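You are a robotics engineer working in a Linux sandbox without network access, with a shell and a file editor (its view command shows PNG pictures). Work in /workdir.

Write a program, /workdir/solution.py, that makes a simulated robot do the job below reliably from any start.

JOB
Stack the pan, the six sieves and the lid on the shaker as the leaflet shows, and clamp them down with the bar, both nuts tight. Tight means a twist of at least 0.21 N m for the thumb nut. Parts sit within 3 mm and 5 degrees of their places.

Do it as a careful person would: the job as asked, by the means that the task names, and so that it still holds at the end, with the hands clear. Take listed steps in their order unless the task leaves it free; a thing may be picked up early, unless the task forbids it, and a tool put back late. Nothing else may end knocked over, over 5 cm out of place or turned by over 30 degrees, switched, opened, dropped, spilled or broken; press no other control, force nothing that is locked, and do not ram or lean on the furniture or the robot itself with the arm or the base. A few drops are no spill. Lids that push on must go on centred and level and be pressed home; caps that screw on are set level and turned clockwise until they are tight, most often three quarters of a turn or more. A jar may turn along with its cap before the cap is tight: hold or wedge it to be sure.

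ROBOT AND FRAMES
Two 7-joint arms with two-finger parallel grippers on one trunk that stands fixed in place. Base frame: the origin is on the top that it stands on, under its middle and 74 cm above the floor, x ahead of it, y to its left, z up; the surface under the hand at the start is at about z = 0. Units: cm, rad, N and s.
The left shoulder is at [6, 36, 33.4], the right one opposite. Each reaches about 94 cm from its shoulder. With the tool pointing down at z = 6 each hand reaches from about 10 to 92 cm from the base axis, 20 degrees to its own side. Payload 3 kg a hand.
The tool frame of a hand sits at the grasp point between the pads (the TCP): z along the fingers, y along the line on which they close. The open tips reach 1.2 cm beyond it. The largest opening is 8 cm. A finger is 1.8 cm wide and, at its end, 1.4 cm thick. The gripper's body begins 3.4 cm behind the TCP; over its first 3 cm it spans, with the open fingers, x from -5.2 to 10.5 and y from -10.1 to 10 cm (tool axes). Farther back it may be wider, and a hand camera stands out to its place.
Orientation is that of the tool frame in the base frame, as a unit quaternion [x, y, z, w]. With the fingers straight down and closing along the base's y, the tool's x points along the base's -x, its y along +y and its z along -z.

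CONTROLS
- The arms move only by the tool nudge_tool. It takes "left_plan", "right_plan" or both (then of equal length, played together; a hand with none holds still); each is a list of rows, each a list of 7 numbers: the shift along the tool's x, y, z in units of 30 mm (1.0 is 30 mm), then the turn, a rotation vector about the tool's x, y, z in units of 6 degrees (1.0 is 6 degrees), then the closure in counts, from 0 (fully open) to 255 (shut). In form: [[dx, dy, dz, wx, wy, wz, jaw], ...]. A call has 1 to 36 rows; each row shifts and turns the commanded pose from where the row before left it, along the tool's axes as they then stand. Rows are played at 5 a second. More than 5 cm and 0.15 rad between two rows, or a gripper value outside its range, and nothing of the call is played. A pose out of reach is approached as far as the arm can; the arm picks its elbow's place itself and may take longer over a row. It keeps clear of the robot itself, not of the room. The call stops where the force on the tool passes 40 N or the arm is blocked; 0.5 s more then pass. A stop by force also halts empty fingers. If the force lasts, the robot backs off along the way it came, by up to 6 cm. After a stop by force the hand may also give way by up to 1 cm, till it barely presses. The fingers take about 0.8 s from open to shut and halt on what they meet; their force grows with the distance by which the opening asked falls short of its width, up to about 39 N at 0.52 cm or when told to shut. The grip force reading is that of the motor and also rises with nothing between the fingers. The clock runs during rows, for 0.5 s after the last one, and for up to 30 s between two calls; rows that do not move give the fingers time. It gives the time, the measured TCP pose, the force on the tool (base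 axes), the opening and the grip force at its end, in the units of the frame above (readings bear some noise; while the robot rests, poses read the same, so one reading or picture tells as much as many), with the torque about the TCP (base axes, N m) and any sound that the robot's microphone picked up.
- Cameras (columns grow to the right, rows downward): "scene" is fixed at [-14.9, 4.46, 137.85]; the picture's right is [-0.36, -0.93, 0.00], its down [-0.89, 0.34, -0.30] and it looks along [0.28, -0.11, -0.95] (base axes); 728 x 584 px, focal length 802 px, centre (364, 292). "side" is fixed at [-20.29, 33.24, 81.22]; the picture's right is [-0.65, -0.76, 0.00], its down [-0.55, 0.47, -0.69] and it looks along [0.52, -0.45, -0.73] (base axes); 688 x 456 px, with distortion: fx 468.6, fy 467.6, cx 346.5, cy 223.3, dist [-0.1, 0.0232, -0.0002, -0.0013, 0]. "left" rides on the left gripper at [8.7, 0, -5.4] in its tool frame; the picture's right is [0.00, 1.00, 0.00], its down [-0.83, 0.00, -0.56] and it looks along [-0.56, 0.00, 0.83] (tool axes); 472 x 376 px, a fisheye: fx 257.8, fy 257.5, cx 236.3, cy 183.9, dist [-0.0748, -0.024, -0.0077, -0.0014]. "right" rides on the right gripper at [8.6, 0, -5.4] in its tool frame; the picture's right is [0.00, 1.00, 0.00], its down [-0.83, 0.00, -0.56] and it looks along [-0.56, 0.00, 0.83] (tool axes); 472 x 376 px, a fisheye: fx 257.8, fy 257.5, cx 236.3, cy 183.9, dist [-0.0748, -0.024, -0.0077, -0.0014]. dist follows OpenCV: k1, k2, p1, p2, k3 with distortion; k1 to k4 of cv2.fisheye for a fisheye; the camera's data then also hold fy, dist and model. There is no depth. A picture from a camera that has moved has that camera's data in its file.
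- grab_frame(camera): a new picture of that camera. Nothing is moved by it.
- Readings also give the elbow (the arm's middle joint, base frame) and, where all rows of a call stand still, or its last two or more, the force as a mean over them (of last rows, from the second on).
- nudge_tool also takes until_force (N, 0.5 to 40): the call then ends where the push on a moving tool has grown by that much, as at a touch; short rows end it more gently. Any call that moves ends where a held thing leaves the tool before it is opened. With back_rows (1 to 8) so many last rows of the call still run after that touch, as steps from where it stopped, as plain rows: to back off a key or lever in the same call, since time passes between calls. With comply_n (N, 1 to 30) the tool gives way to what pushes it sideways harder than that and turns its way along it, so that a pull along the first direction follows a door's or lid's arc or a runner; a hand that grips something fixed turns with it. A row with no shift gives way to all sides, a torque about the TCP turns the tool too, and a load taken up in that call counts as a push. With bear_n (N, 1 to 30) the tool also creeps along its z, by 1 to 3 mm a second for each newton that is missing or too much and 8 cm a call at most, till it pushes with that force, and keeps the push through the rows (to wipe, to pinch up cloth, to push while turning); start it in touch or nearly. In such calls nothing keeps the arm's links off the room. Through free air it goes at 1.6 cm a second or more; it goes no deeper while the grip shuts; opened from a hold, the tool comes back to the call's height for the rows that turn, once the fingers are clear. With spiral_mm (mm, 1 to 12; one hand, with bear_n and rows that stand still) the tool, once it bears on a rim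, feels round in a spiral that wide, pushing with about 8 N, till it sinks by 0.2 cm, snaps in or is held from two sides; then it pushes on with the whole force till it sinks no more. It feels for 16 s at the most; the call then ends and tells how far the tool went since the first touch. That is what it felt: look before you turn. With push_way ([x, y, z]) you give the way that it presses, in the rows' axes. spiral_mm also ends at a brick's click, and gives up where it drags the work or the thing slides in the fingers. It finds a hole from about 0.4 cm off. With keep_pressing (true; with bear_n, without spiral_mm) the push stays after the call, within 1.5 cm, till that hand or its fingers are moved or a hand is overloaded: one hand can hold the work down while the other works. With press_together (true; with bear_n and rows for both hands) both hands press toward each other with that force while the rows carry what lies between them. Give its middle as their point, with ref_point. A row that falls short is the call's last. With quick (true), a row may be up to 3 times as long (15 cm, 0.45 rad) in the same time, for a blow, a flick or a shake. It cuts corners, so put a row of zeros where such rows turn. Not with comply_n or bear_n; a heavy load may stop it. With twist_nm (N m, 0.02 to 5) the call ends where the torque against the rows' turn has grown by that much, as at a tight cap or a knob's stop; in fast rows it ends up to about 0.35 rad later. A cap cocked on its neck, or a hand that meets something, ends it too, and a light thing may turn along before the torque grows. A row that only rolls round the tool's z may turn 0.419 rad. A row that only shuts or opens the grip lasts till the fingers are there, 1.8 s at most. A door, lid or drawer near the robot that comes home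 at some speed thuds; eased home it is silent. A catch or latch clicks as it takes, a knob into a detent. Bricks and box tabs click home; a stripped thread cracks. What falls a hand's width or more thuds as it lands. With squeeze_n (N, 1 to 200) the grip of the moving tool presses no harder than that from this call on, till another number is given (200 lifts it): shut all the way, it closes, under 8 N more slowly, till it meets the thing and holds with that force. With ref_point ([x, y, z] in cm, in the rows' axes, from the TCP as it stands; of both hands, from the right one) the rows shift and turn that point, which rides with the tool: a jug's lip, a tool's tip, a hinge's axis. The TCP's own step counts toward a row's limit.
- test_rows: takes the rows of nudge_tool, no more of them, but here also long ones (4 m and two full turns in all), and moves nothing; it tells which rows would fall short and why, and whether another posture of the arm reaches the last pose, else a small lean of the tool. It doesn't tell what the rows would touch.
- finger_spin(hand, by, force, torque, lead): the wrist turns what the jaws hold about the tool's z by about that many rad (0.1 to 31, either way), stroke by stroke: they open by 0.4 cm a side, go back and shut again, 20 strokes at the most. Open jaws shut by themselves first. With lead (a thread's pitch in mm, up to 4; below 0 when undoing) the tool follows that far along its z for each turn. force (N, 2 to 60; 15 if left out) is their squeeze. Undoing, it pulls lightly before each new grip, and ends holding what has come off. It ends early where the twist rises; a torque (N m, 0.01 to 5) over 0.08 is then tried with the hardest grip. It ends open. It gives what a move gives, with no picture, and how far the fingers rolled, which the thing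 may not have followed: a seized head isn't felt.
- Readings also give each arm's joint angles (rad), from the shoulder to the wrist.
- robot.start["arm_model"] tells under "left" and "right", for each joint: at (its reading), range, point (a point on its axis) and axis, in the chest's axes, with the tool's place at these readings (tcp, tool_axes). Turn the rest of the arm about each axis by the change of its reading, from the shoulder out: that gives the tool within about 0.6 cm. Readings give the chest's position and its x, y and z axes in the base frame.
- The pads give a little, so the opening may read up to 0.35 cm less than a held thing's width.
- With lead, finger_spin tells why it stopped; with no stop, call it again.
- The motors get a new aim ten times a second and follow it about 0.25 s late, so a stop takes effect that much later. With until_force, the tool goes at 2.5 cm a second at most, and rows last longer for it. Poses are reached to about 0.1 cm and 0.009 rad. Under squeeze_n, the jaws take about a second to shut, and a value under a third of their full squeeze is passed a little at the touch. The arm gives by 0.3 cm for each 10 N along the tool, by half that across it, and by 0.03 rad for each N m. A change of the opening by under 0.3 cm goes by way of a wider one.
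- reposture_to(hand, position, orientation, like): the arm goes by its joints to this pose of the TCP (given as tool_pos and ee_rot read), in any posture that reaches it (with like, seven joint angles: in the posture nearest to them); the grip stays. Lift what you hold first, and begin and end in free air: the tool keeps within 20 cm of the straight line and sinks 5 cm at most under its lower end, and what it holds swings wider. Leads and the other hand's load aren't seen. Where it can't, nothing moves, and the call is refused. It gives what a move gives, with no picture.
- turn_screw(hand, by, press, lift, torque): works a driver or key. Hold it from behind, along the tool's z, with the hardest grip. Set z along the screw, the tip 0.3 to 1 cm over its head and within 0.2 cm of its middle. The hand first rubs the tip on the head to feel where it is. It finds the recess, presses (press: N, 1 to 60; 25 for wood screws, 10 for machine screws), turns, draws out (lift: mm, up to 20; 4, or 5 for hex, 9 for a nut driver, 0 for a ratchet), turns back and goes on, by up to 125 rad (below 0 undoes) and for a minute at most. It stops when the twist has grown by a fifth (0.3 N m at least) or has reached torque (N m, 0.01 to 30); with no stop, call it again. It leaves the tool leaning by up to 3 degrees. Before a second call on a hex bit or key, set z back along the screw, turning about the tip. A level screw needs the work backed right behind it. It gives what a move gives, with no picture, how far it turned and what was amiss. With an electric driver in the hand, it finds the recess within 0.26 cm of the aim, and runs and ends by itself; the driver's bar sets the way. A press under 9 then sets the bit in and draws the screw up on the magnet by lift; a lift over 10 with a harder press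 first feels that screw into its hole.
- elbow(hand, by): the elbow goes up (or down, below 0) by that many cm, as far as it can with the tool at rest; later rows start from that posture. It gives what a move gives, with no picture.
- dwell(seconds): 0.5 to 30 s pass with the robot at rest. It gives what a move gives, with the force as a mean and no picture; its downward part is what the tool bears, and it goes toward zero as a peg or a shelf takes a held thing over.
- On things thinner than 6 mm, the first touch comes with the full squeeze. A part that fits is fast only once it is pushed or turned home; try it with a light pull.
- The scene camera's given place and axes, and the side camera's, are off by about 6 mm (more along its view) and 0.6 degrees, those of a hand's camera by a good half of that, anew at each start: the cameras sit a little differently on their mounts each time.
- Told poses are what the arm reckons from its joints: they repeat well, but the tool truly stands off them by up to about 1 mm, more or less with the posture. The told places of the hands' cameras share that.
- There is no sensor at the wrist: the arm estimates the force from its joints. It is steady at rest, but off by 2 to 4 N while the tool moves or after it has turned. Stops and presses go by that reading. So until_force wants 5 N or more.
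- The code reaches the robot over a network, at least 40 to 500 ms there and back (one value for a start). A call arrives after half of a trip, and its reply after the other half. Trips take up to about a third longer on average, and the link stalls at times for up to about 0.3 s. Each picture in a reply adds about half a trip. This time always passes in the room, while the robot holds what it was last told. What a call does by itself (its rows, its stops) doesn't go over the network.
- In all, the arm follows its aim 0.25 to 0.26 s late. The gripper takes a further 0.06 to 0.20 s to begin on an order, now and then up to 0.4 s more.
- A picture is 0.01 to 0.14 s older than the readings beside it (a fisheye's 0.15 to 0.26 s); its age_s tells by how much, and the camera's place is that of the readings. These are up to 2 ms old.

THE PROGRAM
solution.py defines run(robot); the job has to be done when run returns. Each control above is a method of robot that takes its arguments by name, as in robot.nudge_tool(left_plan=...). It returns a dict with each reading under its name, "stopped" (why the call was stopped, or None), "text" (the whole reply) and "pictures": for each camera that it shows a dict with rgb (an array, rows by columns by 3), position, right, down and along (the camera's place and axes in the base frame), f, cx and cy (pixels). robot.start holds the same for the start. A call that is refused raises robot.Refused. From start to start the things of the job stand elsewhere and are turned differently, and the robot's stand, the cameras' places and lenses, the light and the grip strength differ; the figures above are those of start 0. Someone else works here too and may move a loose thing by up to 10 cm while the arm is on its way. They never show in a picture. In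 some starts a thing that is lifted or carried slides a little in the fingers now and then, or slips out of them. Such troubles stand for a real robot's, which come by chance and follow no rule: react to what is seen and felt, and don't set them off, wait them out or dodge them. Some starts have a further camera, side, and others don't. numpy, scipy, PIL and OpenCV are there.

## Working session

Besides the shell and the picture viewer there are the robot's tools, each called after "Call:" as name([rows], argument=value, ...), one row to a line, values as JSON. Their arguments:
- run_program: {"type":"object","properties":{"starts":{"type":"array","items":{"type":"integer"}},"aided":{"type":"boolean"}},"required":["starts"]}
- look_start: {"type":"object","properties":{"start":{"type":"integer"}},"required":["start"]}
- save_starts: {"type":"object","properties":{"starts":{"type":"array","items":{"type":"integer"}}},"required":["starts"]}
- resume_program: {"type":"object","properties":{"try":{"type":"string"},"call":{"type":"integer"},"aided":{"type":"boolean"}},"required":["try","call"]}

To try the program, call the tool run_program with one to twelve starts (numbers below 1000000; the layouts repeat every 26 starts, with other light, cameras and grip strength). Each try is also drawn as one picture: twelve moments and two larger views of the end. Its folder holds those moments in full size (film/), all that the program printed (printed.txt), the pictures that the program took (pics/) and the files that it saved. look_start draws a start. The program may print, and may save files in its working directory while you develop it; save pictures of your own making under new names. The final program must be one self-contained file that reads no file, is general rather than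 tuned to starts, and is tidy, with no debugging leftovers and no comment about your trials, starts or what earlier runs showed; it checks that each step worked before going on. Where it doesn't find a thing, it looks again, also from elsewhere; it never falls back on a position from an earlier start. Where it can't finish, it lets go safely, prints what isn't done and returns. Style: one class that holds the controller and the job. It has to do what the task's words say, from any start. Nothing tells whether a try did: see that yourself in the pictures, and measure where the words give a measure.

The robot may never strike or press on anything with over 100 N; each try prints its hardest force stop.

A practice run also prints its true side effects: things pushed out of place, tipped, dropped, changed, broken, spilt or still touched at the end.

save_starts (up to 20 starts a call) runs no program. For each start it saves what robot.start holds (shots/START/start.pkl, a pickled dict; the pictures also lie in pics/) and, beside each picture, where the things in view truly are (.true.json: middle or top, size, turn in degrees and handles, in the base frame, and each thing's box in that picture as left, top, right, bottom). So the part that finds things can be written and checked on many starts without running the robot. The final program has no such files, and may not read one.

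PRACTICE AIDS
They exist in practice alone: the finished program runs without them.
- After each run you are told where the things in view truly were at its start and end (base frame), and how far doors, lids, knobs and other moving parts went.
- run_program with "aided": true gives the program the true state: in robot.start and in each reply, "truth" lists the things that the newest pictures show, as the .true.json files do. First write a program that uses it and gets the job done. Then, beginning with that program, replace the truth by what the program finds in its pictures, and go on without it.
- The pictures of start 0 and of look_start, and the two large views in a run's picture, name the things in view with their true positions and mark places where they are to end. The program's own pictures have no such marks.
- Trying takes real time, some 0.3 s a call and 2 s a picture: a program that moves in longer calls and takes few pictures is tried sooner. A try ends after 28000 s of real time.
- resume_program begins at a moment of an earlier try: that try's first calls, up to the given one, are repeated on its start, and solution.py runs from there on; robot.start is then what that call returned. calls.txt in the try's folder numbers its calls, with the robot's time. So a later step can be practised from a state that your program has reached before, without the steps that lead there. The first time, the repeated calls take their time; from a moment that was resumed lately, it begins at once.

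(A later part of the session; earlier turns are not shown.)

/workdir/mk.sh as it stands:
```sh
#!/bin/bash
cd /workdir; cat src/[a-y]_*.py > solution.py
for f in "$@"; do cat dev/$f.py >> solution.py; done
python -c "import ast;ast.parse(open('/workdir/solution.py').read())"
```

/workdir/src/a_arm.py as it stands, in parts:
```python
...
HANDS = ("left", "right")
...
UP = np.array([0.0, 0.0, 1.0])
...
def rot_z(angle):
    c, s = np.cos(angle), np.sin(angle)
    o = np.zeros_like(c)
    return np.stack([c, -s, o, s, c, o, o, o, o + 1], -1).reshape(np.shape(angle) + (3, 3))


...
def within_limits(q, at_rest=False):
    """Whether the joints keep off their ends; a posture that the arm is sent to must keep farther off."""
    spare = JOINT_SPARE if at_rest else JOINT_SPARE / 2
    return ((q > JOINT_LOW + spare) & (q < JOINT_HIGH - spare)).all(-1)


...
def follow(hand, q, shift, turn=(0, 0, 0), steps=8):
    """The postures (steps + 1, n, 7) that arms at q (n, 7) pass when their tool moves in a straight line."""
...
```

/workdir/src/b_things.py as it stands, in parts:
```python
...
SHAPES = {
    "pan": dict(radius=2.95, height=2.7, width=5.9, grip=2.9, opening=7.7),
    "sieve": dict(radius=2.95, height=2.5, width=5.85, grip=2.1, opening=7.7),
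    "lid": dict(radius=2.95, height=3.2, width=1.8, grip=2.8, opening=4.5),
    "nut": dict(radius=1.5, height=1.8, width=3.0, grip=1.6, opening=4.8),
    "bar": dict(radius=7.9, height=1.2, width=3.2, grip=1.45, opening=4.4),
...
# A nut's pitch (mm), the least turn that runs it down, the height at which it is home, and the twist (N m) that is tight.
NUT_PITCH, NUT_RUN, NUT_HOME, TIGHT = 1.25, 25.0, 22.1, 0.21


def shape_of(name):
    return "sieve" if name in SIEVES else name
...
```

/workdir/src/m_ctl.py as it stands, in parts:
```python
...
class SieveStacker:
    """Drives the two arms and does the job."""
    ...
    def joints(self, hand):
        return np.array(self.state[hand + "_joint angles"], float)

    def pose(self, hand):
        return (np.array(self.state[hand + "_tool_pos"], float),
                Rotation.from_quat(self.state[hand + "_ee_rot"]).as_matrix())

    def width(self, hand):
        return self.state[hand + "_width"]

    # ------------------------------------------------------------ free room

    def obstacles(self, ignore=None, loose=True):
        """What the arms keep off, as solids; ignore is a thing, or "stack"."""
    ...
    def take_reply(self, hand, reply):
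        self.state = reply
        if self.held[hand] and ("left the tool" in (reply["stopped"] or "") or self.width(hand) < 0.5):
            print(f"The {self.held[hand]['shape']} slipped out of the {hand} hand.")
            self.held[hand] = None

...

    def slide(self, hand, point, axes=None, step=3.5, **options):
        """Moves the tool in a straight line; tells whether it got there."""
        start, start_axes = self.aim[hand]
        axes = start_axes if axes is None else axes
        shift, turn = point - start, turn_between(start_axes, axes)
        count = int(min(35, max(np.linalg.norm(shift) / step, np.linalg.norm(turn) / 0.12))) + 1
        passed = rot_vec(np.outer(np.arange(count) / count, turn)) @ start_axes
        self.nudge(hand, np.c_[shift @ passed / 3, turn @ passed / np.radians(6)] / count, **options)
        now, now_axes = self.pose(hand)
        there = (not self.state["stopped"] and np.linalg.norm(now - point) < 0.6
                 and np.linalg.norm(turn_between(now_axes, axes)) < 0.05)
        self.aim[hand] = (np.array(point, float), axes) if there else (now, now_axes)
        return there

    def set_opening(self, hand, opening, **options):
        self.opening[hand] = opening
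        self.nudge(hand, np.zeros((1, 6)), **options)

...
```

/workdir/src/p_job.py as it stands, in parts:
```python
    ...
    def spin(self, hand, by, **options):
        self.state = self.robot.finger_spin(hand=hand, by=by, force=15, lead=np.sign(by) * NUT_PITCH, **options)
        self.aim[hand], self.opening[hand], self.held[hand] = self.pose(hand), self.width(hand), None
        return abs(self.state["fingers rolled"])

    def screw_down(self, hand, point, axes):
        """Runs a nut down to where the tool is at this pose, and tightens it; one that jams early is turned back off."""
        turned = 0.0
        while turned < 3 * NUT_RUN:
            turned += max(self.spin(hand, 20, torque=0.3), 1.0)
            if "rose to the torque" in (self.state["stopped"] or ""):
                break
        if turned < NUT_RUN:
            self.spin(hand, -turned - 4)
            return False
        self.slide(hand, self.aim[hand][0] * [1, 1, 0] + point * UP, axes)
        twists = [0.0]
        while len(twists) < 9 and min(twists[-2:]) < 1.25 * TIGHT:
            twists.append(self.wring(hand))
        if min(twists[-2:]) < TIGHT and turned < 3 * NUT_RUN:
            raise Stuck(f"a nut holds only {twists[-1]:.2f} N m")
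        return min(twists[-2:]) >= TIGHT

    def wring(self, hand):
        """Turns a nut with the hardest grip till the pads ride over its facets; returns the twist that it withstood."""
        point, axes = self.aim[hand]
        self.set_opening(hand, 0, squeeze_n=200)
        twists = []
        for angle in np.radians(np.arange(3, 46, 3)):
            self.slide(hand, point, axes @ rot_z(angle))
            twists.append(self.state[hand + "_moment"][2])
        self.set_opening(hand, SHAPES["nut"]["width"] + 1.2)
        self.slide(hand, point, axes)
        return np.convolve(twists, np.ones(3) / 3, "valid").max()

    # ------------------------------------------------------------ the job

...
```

```bash
cd /workdir; grep -n "SHAKER\|REACH\|EXAMINE\|LOAD\|TOUCH\|INSPECT\|AIM\|!!" runs/024_start8/moves.txt | cut -c1-260 | head -90
```

```text
6:REACH calibrate_hand ('left', array([19.92,  2.15, 32.  ]), 'lean', None, None, array([0., 0., 0.]), np.float64(2.8)) cpu 0.1
10:REACH calibrate_hand ('left', array([33.85, -1.58, 32.  ]), 'lean', None, None, array([0., 0., 0.]), np.float64(3.3)) cpu 0.1
13:REACH calibrate_hand ('left', array([38.95,  7.25, 32.  ]), 'lean', None, None, array([0., 0., 0.]), np.float64(2.5)) cpu 0.1
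16:REACH calibrate_hand ('left', array([33.85, 16.08, 32.  ]), 'lean', None, None, array([0., 0., 0.]), np.float64(2.5)) cpu 0.1
19:REACH calibrate_hand ('left', array([30.93,  6.51,  8.4 ]), 'lean', None, None, array([ 0. ,  0. , 22.6]), np.float64(2.0)) cpu 0.1
27:REACH calibrate_hand ('right', array([22.09,  1.41, 32.  ]), 'lean', None, None, array([0., 0., 0.]), np.float64(2.7)) cpu 0.1
30:REACH calibrate_hand ('right', array([30.93, -3.69, 32.  ]), 'lean', None, None, array([0., 0., 0.]), np.float64(2.5)) cpu 0.1
33:REACH calibrate_hand ('right', array([39.76,  1.41, 32.  ]), 'lean', None, None, array([0., 0., 0.]), np.float64(2.6)) cpu 0.1
36:REACH calibrate_hand ('right', array([36.03, 15.34, 32.  ]), 'lean', None, None, array([0., 0., 0.]), np.float64(2.8)) cpu 0.1
39:REACH calibrate_hand ('right', array([30.97,  6.45,  8.4 ]), 'lean', None, None, array([ 0. ,  0. , 22.6]), np.float64(2.4)) cpu 0.1
58:SHAKER None {'left': array([31.  ,  6.48,  0.  ]), 'right': array([30.98,  6.46, -0.  ])} {'left': array([ 0.07,  0.27, -0.17, -0.  ,  0.  , -0.  ]), 'right': array([ 0.11,  0.42, -0.31,  0.  ,  0.  ,  0.  ]), 'scene': array([ 0.37, -2.08,  0.91,  0.  ,  0.
63:REACH fetch ('left', array([ 25.56, -31.55,   2.9 ]), 'lean', 0, True, array([ 0.,  0., 28.]), np.float64(4.1)) cpu 0.6
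69:EXAMINE True pan[ 25.5 -31.6] [ 25.48 -31.61   0.  ] TRUE-fit [ 0.02 -0.09  0.05] tilt 0
78:REACH seat ('left', array([31.05,  6.41,  8.34]), 'lean', None, None, array([ 0.  ,  0.  , 22.66]), np.float64(2.2)) cpu 0.1
81:LOAD match 0.45 slid [0. 0. 0.] [0. 0. 0.] TRUE-fit [-0.01  0.01  0.02] tilt 0
82:AIM pan [31.08  6.41  5.5 ] [ 0.08 -0.06  0.  ]
86:TOUCH True [-0.04  0.09  0.05]
91:INSPECT pan 1.72 (array([-0.23,  0.3 ,  0.43]), 'tilt', np.float64(0.7), 'match', 0.58) TRUE-fit [-0.08  0.09  0.05] tilt 0
92:!! UNSEATED pan 55 (array([-0.23,  0.3 ,  0.43]), 'tilt', np.float64(0.7), 'match', 0.58)
99:LOAD match 0.44 slid [0.01 0.   0.33] [-0.   0.2  0. ] TRUE-fit [ 0.19 -0.23 -0.15] tilt 0
100:!! SLID pan 61 [0.01 0.   0.33] [-0.  0.  0.]
101:AIM pan [30.95  6.48  5.5 ] [-0.05  0.01  0.  ]
114:TOUCH True [-0.08  0.19  0.11]
115:!! FELT 73 4 True [-0.08  0.19  0.11]
120:INSPECT pan 0.5 (array([ 0.14,  0.11, -0.06]), 'tilt', np.float64(0.9), 'match', 0.45) TRUE-fit [ 0.05 -0.08  0.05] tilt 0
124:REACH fetch ('left', array([20.7 , -2.89,  2.1 ]), 'lean', 0, True, array([ 0.,  0., 28.]), np.float64(3.4)) cpu 0.4
130:EXAMINE True purple[20.8 -2.9] [20.79 -2.92  0.  ] TRUE-fit [-0.09  0.02  0.05] tilt 0
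138:REACH seat ('left', array([31.02,  6.45,  9.81]), 'lean', None, None, array([ 0.  ,  0.  , 21.19]), np.float64(2.0)) cpu 0.2
141:LOAD match 0.53 slid [0. 0. 0.] [0. 0. 0.] TRUE-fit [-0.05  0.   -0.02] tilt 0
142:AIM purple [31.    6.48  7.7 ] [0. 0. 0.]
146:TOUCH True [-0.01 -0.03 -0.03]
151:INSPECT purple 0.46 (array([ 0.01, -0.16, -0.11]), 'tilt', np.float64(0.6), 'match', 0.6) TRUE-fit [-0.   -0.08  0.05] tilt 0
157:REACH fetch ('right', array([19.83, 13.21,  2.1 ]), 'lean', 0, True, array([ 0.,  0., 28.]), np.float64(3.9)) cpu 0.4
163:EXAMINE True blue[19.9 13.3] [19.91 13.29  0.  ] TRUE-fit [-0.11  0.01  0.05] tilt 0
171:REACH seat ('right', array([30.99,  6.49, 11.85]), 'lean', None, None, array([ 0.  ,  0.  , 19.15]), np.float64(1.7)) cpu 0.1
174:LOAD match 0.7 slid [0. 0. 0.] [0. 0. 0.] TRUE-fit [-0.08 -0.05  0.07] tilt 0
175:AIM blue [30.97  6.47  9.7 ] [-0.    0.01  0.  ]
179:TOUCH True [0.11 0.03 0.  ]
184:INSPECT blue 0.21 (array([ 0.07, -0.01, -0.02]), 'tilt', np.float64(0.1), 'match', 0.8) TRUE-fit [ 0.03 -0.07  0.05] tilt 0
190:REACH fetch ('left', array([ 19.67, -19.73,   2.1 ]), 'lean', 0, True, array([ 0.,  0., 28.]), np.float64(3.2)) cpu 0.4
196:EXAMINE True green[ 19.7 -19.7] [ 19.74 -19.68   0.  ] TRUE-fit [0.06 0.08 0.05] tilt 0
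204:REACH seat ('left', array([31.01,  6.46, 13.79]), 'lean', None, None, array([ 0.  ,  0.  , 17.21]), np.float64(1.8)) cpu 0.1
207:LOAD match 0.56 slid [0. 0. 0.] [0. 0. 0.] TRUE-fit [-0.08  0.04  0.06] tilt 0
208:AIM green [31.07  6.36 11.7 ] [ 0.07 -0.12  0.  ]
212:TOUCH True [ 0.   -0.07 -0.05]
217:INSPECT green 0.47 (array([-0.11,  0.12, -0.06]), 'tilt', np.float64(0.6), 'match', 0.6) TRUE-fit [-0.17  0.14  0.05] tilt 0
221:REACH fetch ('left', array([48.3 , 37.03,  2.1 ]), 'lean', 0, True, array([ 0.,  0., 28.]), np.float64(2.2)) cpu 0.4
227:EXAMINE True yellow[48.5 37. ] [48.5  37.02  0.  ] TRUE-fit [-0.2  -0.02  0.05] tilt 0
235:REACH seat ('left', array([30.98,  6.51, 15.83]), 'lean', None, None, array([ 0.  ,  0.  , 15.17]), np.float64(1.8)) cpu 0.1
238:LOAD match 0.52 slid [0. 0. 0.] [0. 0. 0.] TRUE-fit [-0.1   0.14  0.06] tilt 0
239:AIM yellow [30.95  6.4  13.7 ] [-0.05 -0.08  0.  ]
243:TOUCH True [ 0.05 -0.01 -0.06]
248:INSPECT yellow 0.47 (array([-0.15,  0.07, -0.07]), 'tilt', np.float64(0.4), 'match', 0.66) TRUE-fit [-0.15  0.1   0.05] tilt 0
252:REACH fetch ('left', array([43.72,  4.97,  2.1 ]), 'lean', -15, False, array([ 0.,  0., 28.]), np.float64(2.8)) cpu 0.3
258:EXAMINE True orange[43.8  5. ] [43.84  4.97  0.  ] TRUE-fit [-0.14 -0.07  0.05] tilt 0
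265:!! ASIDE orange 171
267:REACH set_aside ('left', array([ 20.92, -13.48,   2.1 ]), 'lean', None, None, array([ 0.,  0., 28.]), np.float64(0.8)) cpu 0.4
270:LOAD match 0.59 slid [0. 0. 0.] [0. 0. 0.] TRUE-fit [-0.06  0.08 -0.  ] tilt 0
278:REACH fetch ('left', array([ 20.93, -13.49,   2.1 ]), 'lean', 0, True, array([ 0.,  0., 28.]), np.float64(2.4)) cpu 0.2
284:EXAMINE True orange[ 20.9 -13.6] [ 20.92 -13.64   0.  ] TRUE-fit [-0.02  0.14  0.05] tilt 0
292:REACH seat ('left', array([31.  ,  6.47, 17.81]), 'lean', None, None, array([ 0.  ,  0.  , 13.19]), np.float64(1.7)) cpu 0.1
295:LOAD match 0.53 slid [0. 0. 0.] [0. 0. 0.] TRUE-fit [-0.16  0.15  0.06] tilt 0
296:AIM orange [30.84  6.54 15.7 ] [-0.16  0.07  0.  ]
300:TOUCH True [ 0.06 -0.17 -0.01]
305:INSPECT orange 0.32 (array([-0.04, -0.07, -0.06]), 'tilt', np.float64(1.0), 'match', 0.72) TRUE-fit [-0.04 -0.04 -0.05] tilt 0
309:REACH fetch ('left', array([ 45.63, -12.72,   2.1 ]), 'lean', 0, True, array([ 0.,  0., 28.]), np.float64(2.2)) cpu 0.3
315:EXAMINE True red[ 45.7 -12.7] [ 45.73 -12.74   0.  ] TRUE-fit [-0.33  0.04  0.05] tilt 0
323:REACH seat ('left', array([31.  ,  6.48, 19.81]), 'lean', None, None, array([ 0.  ,  0.  , 11.19]), np.float64(1.4)) cpu 0.1
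326:LOAD match 0.53 slid [-0.06 -0.    0.16] [-0.   -1.63  0.  ] TRUE-fit [-0.24  0.23  0.2 ] tilt 0
327:AIM red [30.92  6.46 17.7 ] [-0.08 -0.02  0.  ]
331:TOUCH True [-0.02 -0.04 -0.  ]
336:INSPECT red 0.75 (array([-0.08,  0.12, -0.07]), 'tilt', np.float64(2.4), 'match', 0.51) TRUE-fit [-0.22  0.24  0.25] tilt 5
341:REACH fetch ('left', array([ 45.26, -25.79,   2.8 ]), 'lean', 0, True, array([ 0.,  0., 28.]), np.float64(1.5)) cpu 0.4
347:EXAMINE True lid[ 44.9 -25.9] [ 44.93 -25.87   0.  ] TRUE-fit [-0.03  0.27  0.  ] tilt 0
356:REACH seat ('left', array([31.  ,  6.47, 22.41]), 'lean', None, None, array([0.  , 0.  , 8.59]), np.float64(0.9)) cpu 0.1
359:LOAD match 0.36 slid [0.35 0.   0.08] [-0.    3.35  0.  ] TRUE-fit [-0.01 -0.01  0.13] tilt 0
360:!! SLID lid 232 [0.35 0.   0.08] [-0.  3.  0.]
361:AIM lid [30.84  6.61 19.6 ] [-0.16  0.13  0.  ]
365:TOUCH True [-0.04 -0.   -0.15]
370:INSPECT lid 0.44 (array([-0.15,  0.03, -0.07]), 'tilt', np.float64(0.3), 'match', 0.71) TRUE-fit [-0.14  0.09 -0.  ] tilt 0
374:REACH fetch ('left', array([35.12, 27.33,  2.16]), 'lean', 0, True, array([ 0.,  0., 28.]), np.float64(2.5)) cpu 0.6
380:EXAMINE True bar[35.1 27.4] [35.15 27.43  0.64] TRUE-fit [-0.19  0.01  0.26] tilt 6
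388:REACH seat ('left', array([31.  ,  6.46, 22.33]), 'lean', None, None, array([0.  , 0.  , 8.67]), np.float64(0.9)) cpu 0.1
391:LOAD match 0.57 slid [0. 0. 0.] [0. 0. 0.] TRUE-fit [0.02 0.2  0.22] tilt 1
392:AIM bar [31.    6.48 20.95] [0. 0. 0.]
408:TOUCH False [ 0.04 -0.05 -0.2 ]
409:!! FELT 267 5 False [ 0.04 -0.05 -0.2 ]
414:INSPECT bar 0.24 (array([-0.04,  0.07, -0.08]), 'tilt', np.float64(0.5), 'match', 0.7) TRUE-fit [-0.    0.12  0.05] tilt 0
419:REACH fetch ('right', array([ 34.77, -13.33,   1.6 ]), 'lean', 0, True, array([ 0.,  0., 28.]), np.float64(3.1)) cpu 0.2
425:EXAMINE True nut[ 34.7 -13. ] [ 34.7  -13.02   0.  ] TRUE-fit [ 0.   -0.08  0.  ] tilt 0
```

```bash
cd /workdir; grep -H "INSPECT" runs/02[24]_start*/moves.txt | grep -v "tilt 0$" | cut -c1-220; echo; grep -H "FELT" runs/02[24]_start*/moves.txt; echo; python - <<'EOF'
import re,glob,numpy as np
for r in sorted(glob.glob('runs/02[24]_start*')):
    E=[]
    for l in open(r+'/moves.txt'):
        if l.startswith('LOAD'):
            m=re.search(r'TRUE-fit \[(.*?)\]',l)
            if m: E.append([float(x) for x in m.group(1).split()])
    E=np.array(E); print(r,np.hypot(E[:,0],E[:,1]).round(2),'z',E[:,2].round(2))
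EOF
```

```text
runs/024_start8/moves.txt:INSPECT red 0.75 (array([-0.08,  0.12, -0.07]), 'tilt', np.float64(2.4), 'match', 0.51) TRUE-fit [-0.22  0.24  0.25] tilt 5

runs/022_start4/moves.txt:!! FELT 89 7 [-0.32  0.26  0.06]
runs/022_start5/moves.txt:!! FELT 80 4 [ 0.03  0.14 -0.01]
runs/024_start0/moves.txt:!! FELT 375 4 True [-0.04  0.11  0.03]
runs/024_start14/moves.txt:!! FELT 75 3 True [-0.18  0.08  0.11]
runs/024_start15/moves.txt:!! FELT 365 4 True [ 0.08  0.18 -0.19]
runs/024_start21/moves.txt:!! FELT 314 2 True [ 0.14  0.   -0.08]
runs/024_start22/moves.txt:!! FELT 252 4 False [ 0.23 -0.05  0.55]
runs/024_start25/moves.txt:!! FELT 328 10 False [0.06 0.   0.98]
runs/024_start25/moves.txt:!! FELT 414 4 True [-0.03  0.13  0.03]
runs/024_start8/moves.txt:!! FELT 73 4 True [-0.08  0.19  0.11]
runs/024_start8/moves.txt:!! FELT 267 5 False [ 0.04 -0.05 -0.2 ]

runs/022_start1 [0.04 0.05 0.09 0.02 0.04 0.12 0.06 0.07 0.12 0.12 0.08 0.16 0.04] z [ 0.15  0.04  0.05 -0.07  0.06  0.06  0.1   0.04  0.    0.39  0.03 -0.05
  0.02]
runs/022_start4 [0.19 0.21 0.06 0.1  0.06 0.04 0.15 0.04 0.03 0.04 0.06 0.07 0.33] z [ 0.08  0.05  0.09  0.    0.04  0.09  0.   -0.03  0.    0.1   0.01 -0.02
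 -0.14]
runs/022_start5 [0.22 0.14 0.03 0.2  0.09 0.14 0.08 0.13 0.08 0.07 0.04 0.06 0.06 0.06] z [-0.01 -0.05  0.06 -0.01  0.05  0.05 -0.02  0.04  0.07 -0.01 -0.03  0.01
 -0.07 -0.05]
runs/024_start0 [0.07 0.05 0.07 0.08 0.06 0.06 0.02 0.08 0.04 0.04 0.04 0.09 0.09 0.11] z [ 0.1  -0.02 -0.02  0.    0.02 -0.06  0.05  0.03  0.    0.01  0.01 -0.01
 -0.   -0.01]
runs/024_start14 [0.17 0.2  0.14 0.16 0.13 0.07 0.09 0.28 0.13 0.21 0.11 0.1  0.01 0.07
 0.12] z [ 0.07 -0.02  0.09 -0.04  0.    0.02  0.    0.02  0.05  0.   -0.04  0.04
 -0.04  0.01 -0.04]
runs/024_start15 [0.15 0.1  0.06 0.01 0.11 0.13 0.05 0.06 0.24 0.14 0.04 0.06 0.22 0.13
 0.11] z [ 0.02 -0.09 -0.01 -0.03  0.   -0.04 -0.07  0.09 -0.01  0.03 -0.14  0.06
  0.19  0.24  0.16]
runs/024_start21 [0.15 0.16 0.14 0.04 0.11 0.06 0.16 0.06 0.14 0.06 0.04 0.07 0.04 0.04] z [-0.06  0.07  0.04  0.04 -0.02  0.05  0.   -0.   -0.04  0.01  0.02  0.03
  0.   -0.03]
runs/024_start22 [0.12 0.17 0.17 0.16 0.06 0.04 0.02 0.2  0.08 0.05 0.05 0.03 0.13 0.04
 0.08 0.11 0.05] z [-0.02 -0.01  0.04 -0.02  0.06 -0.02 -0.02 -0.06 -0.09  0.02  0.06  0.04
 -0.09  0.04 -0.21 -0.01 -0.03]
runs/024_start25 [0.17 0.04 0.19 0.53 0.07 0.07 0.38 0.03 0.27 0.06 0.03 0.1  0.09 0.04] z [-0.05  0.01  0.03 -0.01  0.05  0.01 -0.03  0.02  0.06  0.01  0.01 -0.06
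 -0.01 -0.03]
runs/024_start7 [0.32 0.09 0.07 0.16 0.08 0.04 0.07 0.09 0.08 0.08 0.04 0.08] z [-0.05  0.08 -0.09 -0.03 -0.03  0.06 -0.05  0.05 -0.03  0.03  0.03 -0.07]
runs/024_start8 [0.01 0.3  0.05 0.09 0.09 0.17 0.1  0.22 0.33 0.01 0.2  0.14 0.06] z [ 0.02 -0.15 -0.02  0.07  0.06  0.06 -0.    0.06  0.2   0.13  0.22  0.1
  0.  ]
```

```bash
cd /workdir; sed -n 372,398p runs/024_start22/moves.txt | cut -c1-200; echo; grep -n "FELT 328" runs/024_start25/moves.txt; awk '/^29[0-9] |^3[0-3][0-9] /{f=1} f{print; n++} n>75{exit}' runs/024_start25/moves.txt | cut -c1-200
```

```text
TAKE red True
238 repos r [26.0, 31.54, 31.02] w 5.81 F [-0.1, -2.0, -0.5] t453 dt2.1 dq0.02  
REACH seat ('right', array([26.02, 31.47, 19.84]), 'lean', None, None, array([ 0.  ,  0.  , 11.16]), np.float64(1.5)) cpu 0.0
239 nudge r [26.05, 31.51, 26.83] w 5.81 F [-0.4, 0.6, -0.8] t454 dt1.1  
240 PIC 49 right seat
LOAD match 0.6 slid [0. 0. 0.] [0. 0. 0.] TRUE-fit [ 0.05 -0.01  0.06] tilt 0
AIM red [26.   31.48 17.7 ] [-0.02  0.01  0.  ]
241 nudge r [26.01, 31.5, 21.22] w 5.79 F [-1.0, -1.5, -0.3] t456 dt1.6  
242 nudge r [26.01, 31.48, 21.2] w 5.79 F [-0.3, -1.4, 0.0] t457 dt0.9  
243 nudge r [26.02, 31.57, 20.46] w 5.79 F [-0.9, -1.3, 0.2] t459 dt2.7 stopped in row 9 (right hand): the force on the tool changed by as much as was asked; the  
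244 nudge r [26.06, 31.42, 20.96] w 5.79 F [1.7, 0.7, -2.4] t460 dt1.0  
245 nudge r [26.21, 31.44, 21.02] w 5.79 F [-0.8, 0.5, -2.3] t461 dt0.9  
246 nudge r [26.21, 31.45, 20.4] w 5.79 F [1.4, 0.7, 2.2] t464 dt2.3 stopped in row 8 (right hand): the force on the tool changed by as much as was asked; the  
247 nudge r [26.2, 31.45, 21.06] w 5.79 F [0.6, 1.4, 0.9] t464 dt0.9  
248 nudge r [25.81, 31.47, 21.04] w 5.79 F [2.2, 1.5, -1.5] t465 dt0.9  
249 nudge r [25.81, 31.47, 20.92] w 5.79 F [-2.7, -0.7, 2.1] t467 dt1.4 stopped in row 3 (right hand): the force on the tool changed by as much as was asked; the  
250 nudge r [25.82, 31.44, 21.52] w 5.79 F [-2.6, 0.3, 0.6] t468 dt0.9  
251 nudge r [26.24, 31.45, 21.48] w 5.79 F [-2.7, -1.8, 2.3] t469 dt0.9  
252 nudge r [26.23, 31.43, 20.39] w 5.79 F [-0.6, 0.8, 1.6] t472 dt3.0 stopped in row 12 (right hand): the force on the tool changed by as much as was asked; the 
TOUCH False [ 0.23 -0.05  0.55]
!! FELT 252 4 False [ 0.23 -0.05  0.55]
253 nudge r [26.24, 31.43, 20.38] w 7.09 F [-0.3, 0.4, 0.6] t473 dt1.1  
254 nudge r [26.16, 31.43, 26.77] w 7.09 F [2.6, -0.7, -1.0] t474 dt1.7  
255 nudge r [25.93, 31.48, 26.78] w 7.09 F [3.3, -0.8, -2.2] t475 dt0.9  
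256 PIC 50 right inspect_seat
INSPECT red 0.47 (array([ 0.16, -0.03, -0.13]), 'tilt', np.float64(0.7), 'match', 0.64) TRUE-fit [ 0.2  -0.08 -0.05] tilt 0
257 nudge r [25.95, 31.43, 30.98] w 7.09 F [-0.6, -0.2, -1.8] t477 dt1.5  

498:!! FELT 328 10 False [0.06 0.   0.98]
290 PIC 60 left examine
   note + [] - []
EXAMINE True nut[ 22.4 -20.3] [ 22.35 -20.32   0.  ] TRUE-fit [-0.05  0.12  0.  ] tilt 0
291 nudge l [22.4, -20.33, 5.13] w 4.82 F [-1.3, -0.3, -0.2] t514 dt2.4  
292 nudge l [22.32, -20.31, 1.54] w 4.82 F [1.0, -0.2, 0.0] t516 dt2.1  
293 nudge l [22.32, -20.31, 1.54] w 2.88 F [0.0, -0.9, 0.4] t517 dt1.4  
294 nudge l [22.39, -20.29, 8.64] w 2.88 F [0.2, -0.6, -0.7] t519 dt1.5  
295 nudge l [22.19, -20.52, 29.59] w 2.88 F [-0.3, -0.7, -2.8] t521 dt2.1  
TAKE nut True
296 repos l [25.96, 7.61, 31.01] w 2.86 F [-0.9, -3.5, 1.4] t523 dt2.2 dq0.03  
REACH seat ('left', array([25.98,  7.55, 24.44]), 'lean', None, None, array([0.  , 0.  , 6.56]), np.float64(1.9)) cpu 0.1
297 nudge l [25.96, 7.56, 31.0] w 2.86 F [-0.7, -2.4, 1.6] t524 dt0.9  
298 PIC 61 left seat
LOAD match 0.67 slid [0. 0. 0.] [0. 0. 0.] TRUE-fit [-0.09  0.04 -0.06] tilt 0
AIM nut [26.01  7.55 22.9 ] [0. 0. 0.]
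299 nudge l [25.99, 7.58, 26.22] w 2.86 F [-1.4, -2.5, -0.1] t526 dt1.5  
300 nudge l [26.0, 7.57, 26.23] w 2.86 F [-0.5, -3.1, 0.1] t526 dt0.9  
301 nudge l [26.05, 7.55, 25.42] w 2.86 F [0.3, 0.9, 2.3] t529 dt2.3 stopped in row 8 (left hand): the force on the tool changed by as much as was asked; the c 
302 nudge l [25.88, 7.59, 26.0] w 2.86 F [-0.2, 0.6, -1.1] t530 dt0.9  
303 nudge l [26.08, 7.57, 25.97] w 2.86 F [-0.5, -0.8, 1.0] t531 dt0.9  
304 nudge l [26.11, 7.55, 25.41] w 2.86 F [0.3, 0.8, 1.6] t533 dt2.1 stopped in row 7 (left hand): the force on the tool changed by as much as was asked; the c 
305 nudge l [26.18, 7.57, 26.02] w 2.86 F [0.7, -0.2, -0.9] t534 dt0.9  
306 nudge l [25.75, 7.5, 26.02] w 2.86 F [0.5, 0.7, -1.0] t534 dt0.9  
307 nudge l [25.78, 7.56, 25.49] w 2.86 F [0.1, 0.9, 1.3] t536 dt1.8 stopped in row 6 (left hand): the force on the tool changed by as much as was asked; the c 
308 nudge l [25.77, 7.59, 26.06] w 2.86 F [-0.2, 0.2, 0.9] t537 dt1.0  
309 nudge l [25.99, 7.76, 26.13] w 2.86 F [-1.6, -0.6, 0.6] t538 dt0.8  
310 nudge l [26.08, 7.69, 25.34] w 2.86 F [2.2, 1.1, -0.1] t540 dt2.4 stopped in row 8 (left hand): the force on the tool changed by as much as was asked; the c 
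311 nudge l [25.84, 7.8, 26.07] w 2.86 F [0.7, 0.9, -1.1] t541 dt0.9  
312 nudge l [25.92, 7.38, 26.04] w 2.86 F [0.8, 0.3, -0.3] t542 dt0.9  
313 nudge l [25.9, 7.39, 25.5] w 2.86 F [1.4, -0.2, 1.6] t544 dt1.9 stopped in row 6 (left hand): the force on the tool changed by as much as was asked; the c 
314 nudge l [25.95, 7.37, 26.06] w 2.86 F [-0.2, 0.3, 0.4] t545 dt0.8  
315 nudge l [26.24, 7.84, 26.07] w 2.86 F [-0.1, 0.3, -0.6] t546 dt0.9  
316 nudge l [26.22, 7.74, 25.41] w 2.86 F [0.7, -1.1, 1.4] t548 dt2.3 stopped in row 8 (left hand): the force on the tool changed by as much as was asked; the c 
317 nudge l [26.24, 7.91, 26.06] w 2.86 F [1.4, -1.0, 1.1] t549 dt0.8  
318 nudge l [25.75, 7.92, 26.07] w 2.86 F [1.4, -1.1, 2.1] t550 dt0.9  
319 nudge l [25.67, 7.89, 25.5] w 2.86 F [-0.6, 1.0, 0.1] t552 dt1.9 stopped in row 6 (left hand): the force on the tool changed by as much as was asked; the c 
320 nudge l [25.78, 7.79, 26.04] w 2.86 F [-0.1, 1.3, -0.7] t553 dt0.9  
321 nudge l [25.71, 7.33, 26.07] w 2.86 F [-1.5, 0.6, -2.1] t554 dt0.8  
322 nudge l [25.75, 7.3, 25.51] w 2.86 F [1.2, -0.5, 2.1] t555 dt1.9 stopped in row 6 (left hand): the force on the tool changed by as much as was asked; the c 
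323 nudge l [25.71, 7.32, 26.13] w 2.86 F [0.9, -0.6, 1.1] t556 dt0.9  
324 nudge l [26.24, 7.25, 26.11] w 2.86 F [0.3, 0.7, 1.9] t557 dt0.9  
325 nudge l [26.24, 7.25, 25.49] w 2.86 F [0.3, 0.1, 0.7] t559 dt1.8 stopped in row 6 (left hand): the force on the tool changed by as much as was asked; the c 
326 nudge l [26.23, 7.26, 26.09] w 2.86 F [0.3, -1.3, -2.4] t560 dt0.9  
327 nudge l [25.98, 7.59, 26.15] w 2.86 F [0.9, -1.3, -1.6] t561 dt0.9  
328 nudge l [26.04, 7.55, 25.42] w 2.86 F [0.6, 0.8, 0.7] t563 dt2.3 stopped in row 8 (left hand): the force on the tool changed by as much as was asked; the c 
TOUCH False [0.06 0.   0.98]
!! FELT 328 10 False [0.06 0.   0.98]
329 finge l [26.0, 7.64, 25.04] w 4.45 F [2.0, 6.3, -3.8] t630 dt66.5  ['fingers rolled: 20.001', 'strokes: 7']
330 finge l [25.96, 7.61, 24.76] w 4.45 F [1.0, 4.4, -2.8] t693 dt63.2  ['fingers rolled: 16.406', 'strokes: 6']
331 finge l [25.96, 7.63, 24.56] w 4.41 F [2.1, 6.6, -4.6] t754 dt61.4 the twist at the wrist rose to the torque asked for ['fingers rolled: 9.687', 'strokes: 6', 'stopped: the twist at the wrist rose
332 nudge l [25.99, 7.68, 23.66] w 4.41 F [-0.5, 0.7, -1.1] t759 dt4.5  
333 nudge l [25.98, 7.69, 23.65] w 2.88 F [1.5, 0.6, 0.7] t760 dt1.1  
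334 nudge l [25.98, 7.69, 23.65] w 2.87 F [0.2, 1.4, -1.1] t761 dt0.8  
335 nudge l [25.97, 7.69, 23.65] w 2.86 F [0.2, 2.3, 1.3] t762 dt0.9  
336 nudge l [25.98, 7.69, 23.65] w 2.86 F [0.8, 1.8, 0.5] t762 dt0.9  
337 nudge l [25.98, 7.69, 23.65] w 2.86 F [0.6, 2.7, 1.6] t763 dt0.8  
338 nudge l [25.98, 7.69, 23.65] w 2.86 F [0.0, 1.4, -0.5] t764 dt0.9  
339 nudge l [25.99, 7.69, 23.65] w 2.86 F [0.5, -0.1, -0.5] t765 dt0.9  
340 nudge l [26.0, 7.69, 23.65] w 2.86 F [1.4, -0.6, -1.5] t766 dt0.9  
341 nudge l [25.99, 7.69, 23.64] w 2.86 F [1.3, 2.2, -1.1] t767 dt0.9  
342 nudge l [26.0, 7.69, 23.64] w 2.86 F [-0.2, 1.4, 0.3] t768 dt0.9  
343 nudge l [26.01, 7.68, 23.64] w 2.88 F [-0.2, 0.5, 0.7] t768 dt0.8  
344 nudge l [26.0, 7.69, 23.64] w 2.91 F [-0.5, 2.4, -0.8] t770 dt1.0  
345 nudge l [26.0, 7.69, 23.64] w 2.93 F [0.2, 2.2, -1.1] t770 dt0.8  
346 nudge l [26.01, 7.68, 23.64] w 2.93 F [1.1, 2.2, -1.8] t771 dt1.0  
347 nudge l [26.01, 7.68, 23.64] w 2.93 F [0.6, 4.3, -1.7] t772 dt0.9  
348 nudge l [26.0, 7.68, 23.64] w 2.91 F [1.4, 1.0, -2.5] t773 dt0.9  
349 nudge l [26.0, 7.68, 23.63] w 4.21 F [0.5, 2.4, -2.4] t774 dt1.1  
350 nudge l [25.97, 7.66, 23.62] w 4.21 F [-0.6, 0.9, -0.3] t776 dt2.1  
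WRING 0.51
351 nudge l [25.96, 7.69, 23.61] w 2.88 F [-1.2, 0.6, 0.4] t778 dt1.3  
352 nudge l [25.98, 7.69, 23.61] w 2.9 F [1.0, 0.0, 0.0] t778 dt0.9  
353 nudge l [26.01, 7.69, 23.61] w 2.93 F [-0.2, 0.1, -0.3] t779 dt0.8  
354 nudge l [25.99, 7.69, 23.61] w 2.93 F [0.6, -0.8, -0.6] t780 dt0.9  
355 nudge l [26.0, 7.69, 23.61] w 2.93 F [0.8, 1.7, 1.3] t781 dt0.9  
356 nudge l [26.03, 7.68, 23.61] w 2.91 F [2.2, -0.5, 0.0] t782 dt0.9  
```

```bash
cd /workdir; python - <<'EOF'
import re
p='src/p_job.py'; s=open(p).read()
a=s.index('    def screw_down('); b=s.index('    # ------------------------------------------------------------ the job')
s=s[:a]+'''    def screw_down(self, hand, point, axes):
        """Runs a nut down to where the tool is at this pose; tells whether it is tight. One that jams is undone."""
        turned = 0.0
        while turned < 3 * NUT_RUN:
            turned += max(self.spin(hand, 20, torque=0.3), 4.0)
            if "torque" not in (self.state["stopped"] or ""):
                continue
            if turned < NUT_RUN:
                self.spin(hand, -turned - 4)
                return False
            if self.wring(hand, self.aim[hand][0] * [1, 1, 0] + point * UP, axes) > TIGHT:
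                return True
        return False

    def wring(self, hand, point, axes):
        """Turns a nut with the hardest grip, asking less of each stroke; returns the twist that it withstood."""
        self.slide(hand, point, axes)
        if not within_limits(follow(hand, self.joints(hand)[None], (0, 0, 0), STROKE * axes[:, 2])).all():
            axes = axes @ rot_z(-STROKE)
        for twist in TWISTS:
            self.slide(hand, point, axes)
            self.set_opening(hand, 0, squeeze_n=200)
            gripped = abs(self.width(hand) - SHAPES["nut"]["width"]) < 0.4
            self.slide(hand, point, axes @ rot_z(STROKE), twist_nm=twist)
            withstood = "twist" in (self.state["stopped"] or "")
            self.set_opening(hand, SHAPES["nut"]["width"] + 1.2)
            if withstood or not gripped:
                return twist * gripped
        return 0.0

'''+s[b:]
open(p,'w').write(s)
p='src/b_things.py'; s=open(p).read()
s=s.replace('''NUT_PITCH, NUT_RUN, NUT_HOME, TIGHT = 1.25, 25.0, 22.1, 0.21
''','''NUT_PITCH, NUT_RUN, NUT_HOME, TIGHT = 1.25, 25.0, 22.1, 0.21
# The turn of a stroke that tightens a nut, and the twists asked of one stroke after another.
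STROKE, TWISTS = 0.7, (0.5, 0.5, 0.45, 0.4, 0.35, 0.3, 0.25)
''')
open(p,'w').write(s)
EOF
cat > dev/p2.py <<'EOF'

def run(robot):
    J=SieveStacker(robot); np.set_printoptions(precision=2,suppress=True,linewidth=200)
    h=min(HANDS,key=lambda h:J.pose(h)[0][2]); p0,a0=J.pose(h)
    def nut():
        T=robot.grab_frame(camera=h)['truth']
        T=[t for t in T if t['name']=='thumb nut']
        t=min(T,key=lambda t:np.linalg.norm(t['centre']-p0)); return t['yaw']
    J.opening[h]=4.5
    sl=J.slide
    def slide(*a,**k):
        o=sl(*a,**k)
        if k: print(k,J.state['stopped'],J.pose(h)[0],J.joints(h)[6],J.state[h+'_moment'],nut())
        return o
    J.slide=slide
    p=np.r_[p0[:2],23.7]; print(nut(),J.joints(h))
    for k in range(3): print('WRING',J.wring(h,p,a0))
EOF
./mk.sh p2
```

```text
(no output)
```

Call:
resume_program(try="024_start22", call=421, aided=true)

```text
start 22: the program ran to its end; ended at 1207 s after 109 calls; force stops 0; side effects: none; picture: runs/028_start22/film.png
truly, at the start (base frame, cm): catch pan middle [31.0, 13.0, 1.4], turned -7.0 degrees; purple sieve middle [34.8, 46.4, 1.3], turned -31.0 degrees; blue sieve middle [10.4, 62.3, 1.3], turned 179.0 degrees; green sieve middle [15.6, 21.7, 1.3], turned 66.0 degrees; yellow sieve middle [18.7, 61.7, 1.3], turned -81.0 degrees; orange sieve middle [11.4, 48.6, 1.3], turned -134.0 degrees; red sieve middle [46.0, 4.3, 1.3], turned 17.0 degrees; sieve lid middle [25.9, 1.1, 1.6], turned 144.0 degrees; clamp bar middle [44.7, 66.6, 1.5], turned 46.0 degrees; thumb nut middle [39.1, 33.2, 0.9], turned -77.0 degrees; thumb nut middle [36.8, 26.2, 0.9], turned -52.0 degrees; leaflet middle [56.9, 31.5, 13.3], turned -90.0 degrees
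truly, at the end (base frame, cm): catch pan middle [26.0, 31.6, 6.8], turned -101.0 degrees; purple sieve middle [26.0, 31.6, 8.9], turned -60.0 degrees; blue sieve middle [26.0, 31.6, 10.9], turned -72.0 degrees; green sieve middle [26.0, 31.5, 12.9], turned 4.0 degrees; yellow sieve middle [26.1, 31.5, 14.9], turned -126.0 degrees; orange sieve middle [26.1, 31.4, 16.9], turned -96.0 degrees; red sieve middle [26.1, 31.4, 18.9], turned 70.0 degrees; sieve lid middle [26.1, 31.5, 21.2], turned 153.0 degrees; clamp bar middle [25.9, 31.5, 21.5], turned -90.0 degrees; thumb nut middle [26.0, 25.3, 23.0], turned -180.0 degrees; thumb nut middle [26.0, 37.7, 23.0], turned -173.0 degrees; leaflet middle [56.9, 31.5, 13.3], turned -90.0 degrees; bar rest middle [38.8, 58.6, 0.7], turned -91.0 degrees
] -176.0
{'twist_nm': 0.35} stopped in row 3 (right hand): the torque grew by the amount asked; the commanded pose is now the measured one [26.04 25.31 23.68] 0.096 [0.08, -0.22, 0.11] -177.0
{'twist_nm': 0.3} stopped in row 3 (right hand): the torque grew by the amount asked; the commanded pose is now the measured one [26.04 25.3  23.7 ] 0.072 [-0.08, 0.3, -0.06] -177.0
{'twist_nm': 0.25} stopped in row 3 (right hand): the torque grew by the amount asked; the commanded pose is now the measured one [26.02 25.23 23.56] 0.093 [-0.02, -0.16, -0.07] -177.0
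WRING 0.0
{'twist_nm': 0.5} None [26.04 25.27 23.67] 0.641 [0.32, -0.29, 0.02] -177.0
{'twist_nm': 0.5} None [26.06 25.3  23.72] 0.644 [0.0, 0.02, 0.48] -178.0
{'twist_nm': 0.45} stopped in row 3 (right hand): the torque grew by the amount asked; the commanded pose is now the measured one [26.04 25.3  23.7 ] 0.094 [-0.12, -0.01, 0.04] -178.0
{'twist_nm': 0.4} stopped in row 3 (right hand): the torque grew by the amount asked; the commanded pose is now the measured one [26.05 25.3  23.69] 0.113 [0.21, 0.3, 0.17] -178.0
{'twist_nm': 0.35} stopped in row 3 (right hand): the torque grew by the amount asked; the commanded pose is now the measured one [26.03 25.31 23.65] 0.105 [-0.1, -0.44, 0.08] -178.0
{'twist_nm': 0.3} stopped in row 3 (right hand): the torque grew by the amount asked; the commanded pose is now the measured one [26.03 25.3  23.73] 0.093 [0.11, 0.45, 0.0] -178.0
{'twist_nm': 0.25} None [26.07 25.3  23.71] 0.642 [0.59, -0.14, 0.06] -179.0
WRING 0.0
{'twist_nm': 0.5} None [26.11 25.31 23.67] 0.642 [-0.24, 0.04, 0.12] -179.0
{'twist_nm': 0.5} stopped in row 3 (right hand): the torque grew by the amount asked; the commanded pose is now the measured one [26.04 25.33 23.71] 0.141 [0.22, -0.07, 0.15] -179.0
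{'twist_nm': 0.45} None [26.02 25.26 23.67] 0.641 [0.43, -0.4, 0.1] -179.0
{'twist_nm': 0.4} stopped in row 3 (right hand): the torque grew by the amount asked; the commanded pose is now the measured one [26.03 25.29 23.69] 0.171 [0.13, 0.14, 0.09] -179.0
{'twist_nm': 0.35} None [26.03 25.28 23.67] 0.644 [-0.43, -0.05, -0.09] -180.0
{'twist_nm': 0.3} stopped in row 3 (right hand): the torque grew by the amount asked; the commanded pose is now the measured one [26.05 25.33 23.71] 0.11 [0.04, -0.08, 0.03] -180.0
{'twist_nm': 0.25} stopped in row 3 (right hand): the torque grew by the amount asked; the commanded pose is now the measured one [26.03 25.28 23.66] 0.134 [-0.04, 0.23, -0.1] -180.0
WRING 0.0
```

```bash
cd /workdir; python - <<'EOF'
p='src/p_job.py'; s=open(p).read()
s=s.replace('''axes @ rot_z(STROKE), twist_nm=twist)
            withstood = "twist" in (self.state["stopped"] or "")''','''axes @ rot_z(STROKE), turn_step=0.05, twist_nm=twist)
            withstood = self.stopped_by("torque")''')
s=s.replace('''if "torque" not in (self.state["stopped"] or ""):''','''if not self.stopped_by("torque"):''')
open(p,'w').write(s)
p='src/m_ctl.py'; s=open(p).read()
s=s.replace("def slide(self, hand, point, axes=None, step=3.5, **options):","def slide(self, hand, point, axes=None, step=3.5, turn_step=0.12, **options):")
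s=s.replace("np.linalg.norm(turn) / 0.12))) + 1","np.linalg.norm(turn) / turn_step))) + 1")
s=s.replace('''        return self.state[hand + "_width"]
''','''        return self.state[hand + "_width"]

    def stopped_by(self, words):
        return words in (self.state["stopped"] or "")
''')
s=s.replace('''("left the tool" in (reply["stopped"] or "") or''','''(self.stopped_by("left the tool") or''')
open(p,'w').write(s)
EOF
./mk.sh w; grep -n "stopped_by" solution.py
```

```text
758:    def stopped_by(self, words):
887:        if self.held[hand] and (self.stopped_by("left the tool") or self.width(hand) < 0.5):
1379:            if not self.stopped_by("torque"):
1398:            withstood = self.stopped_by("torque")
```

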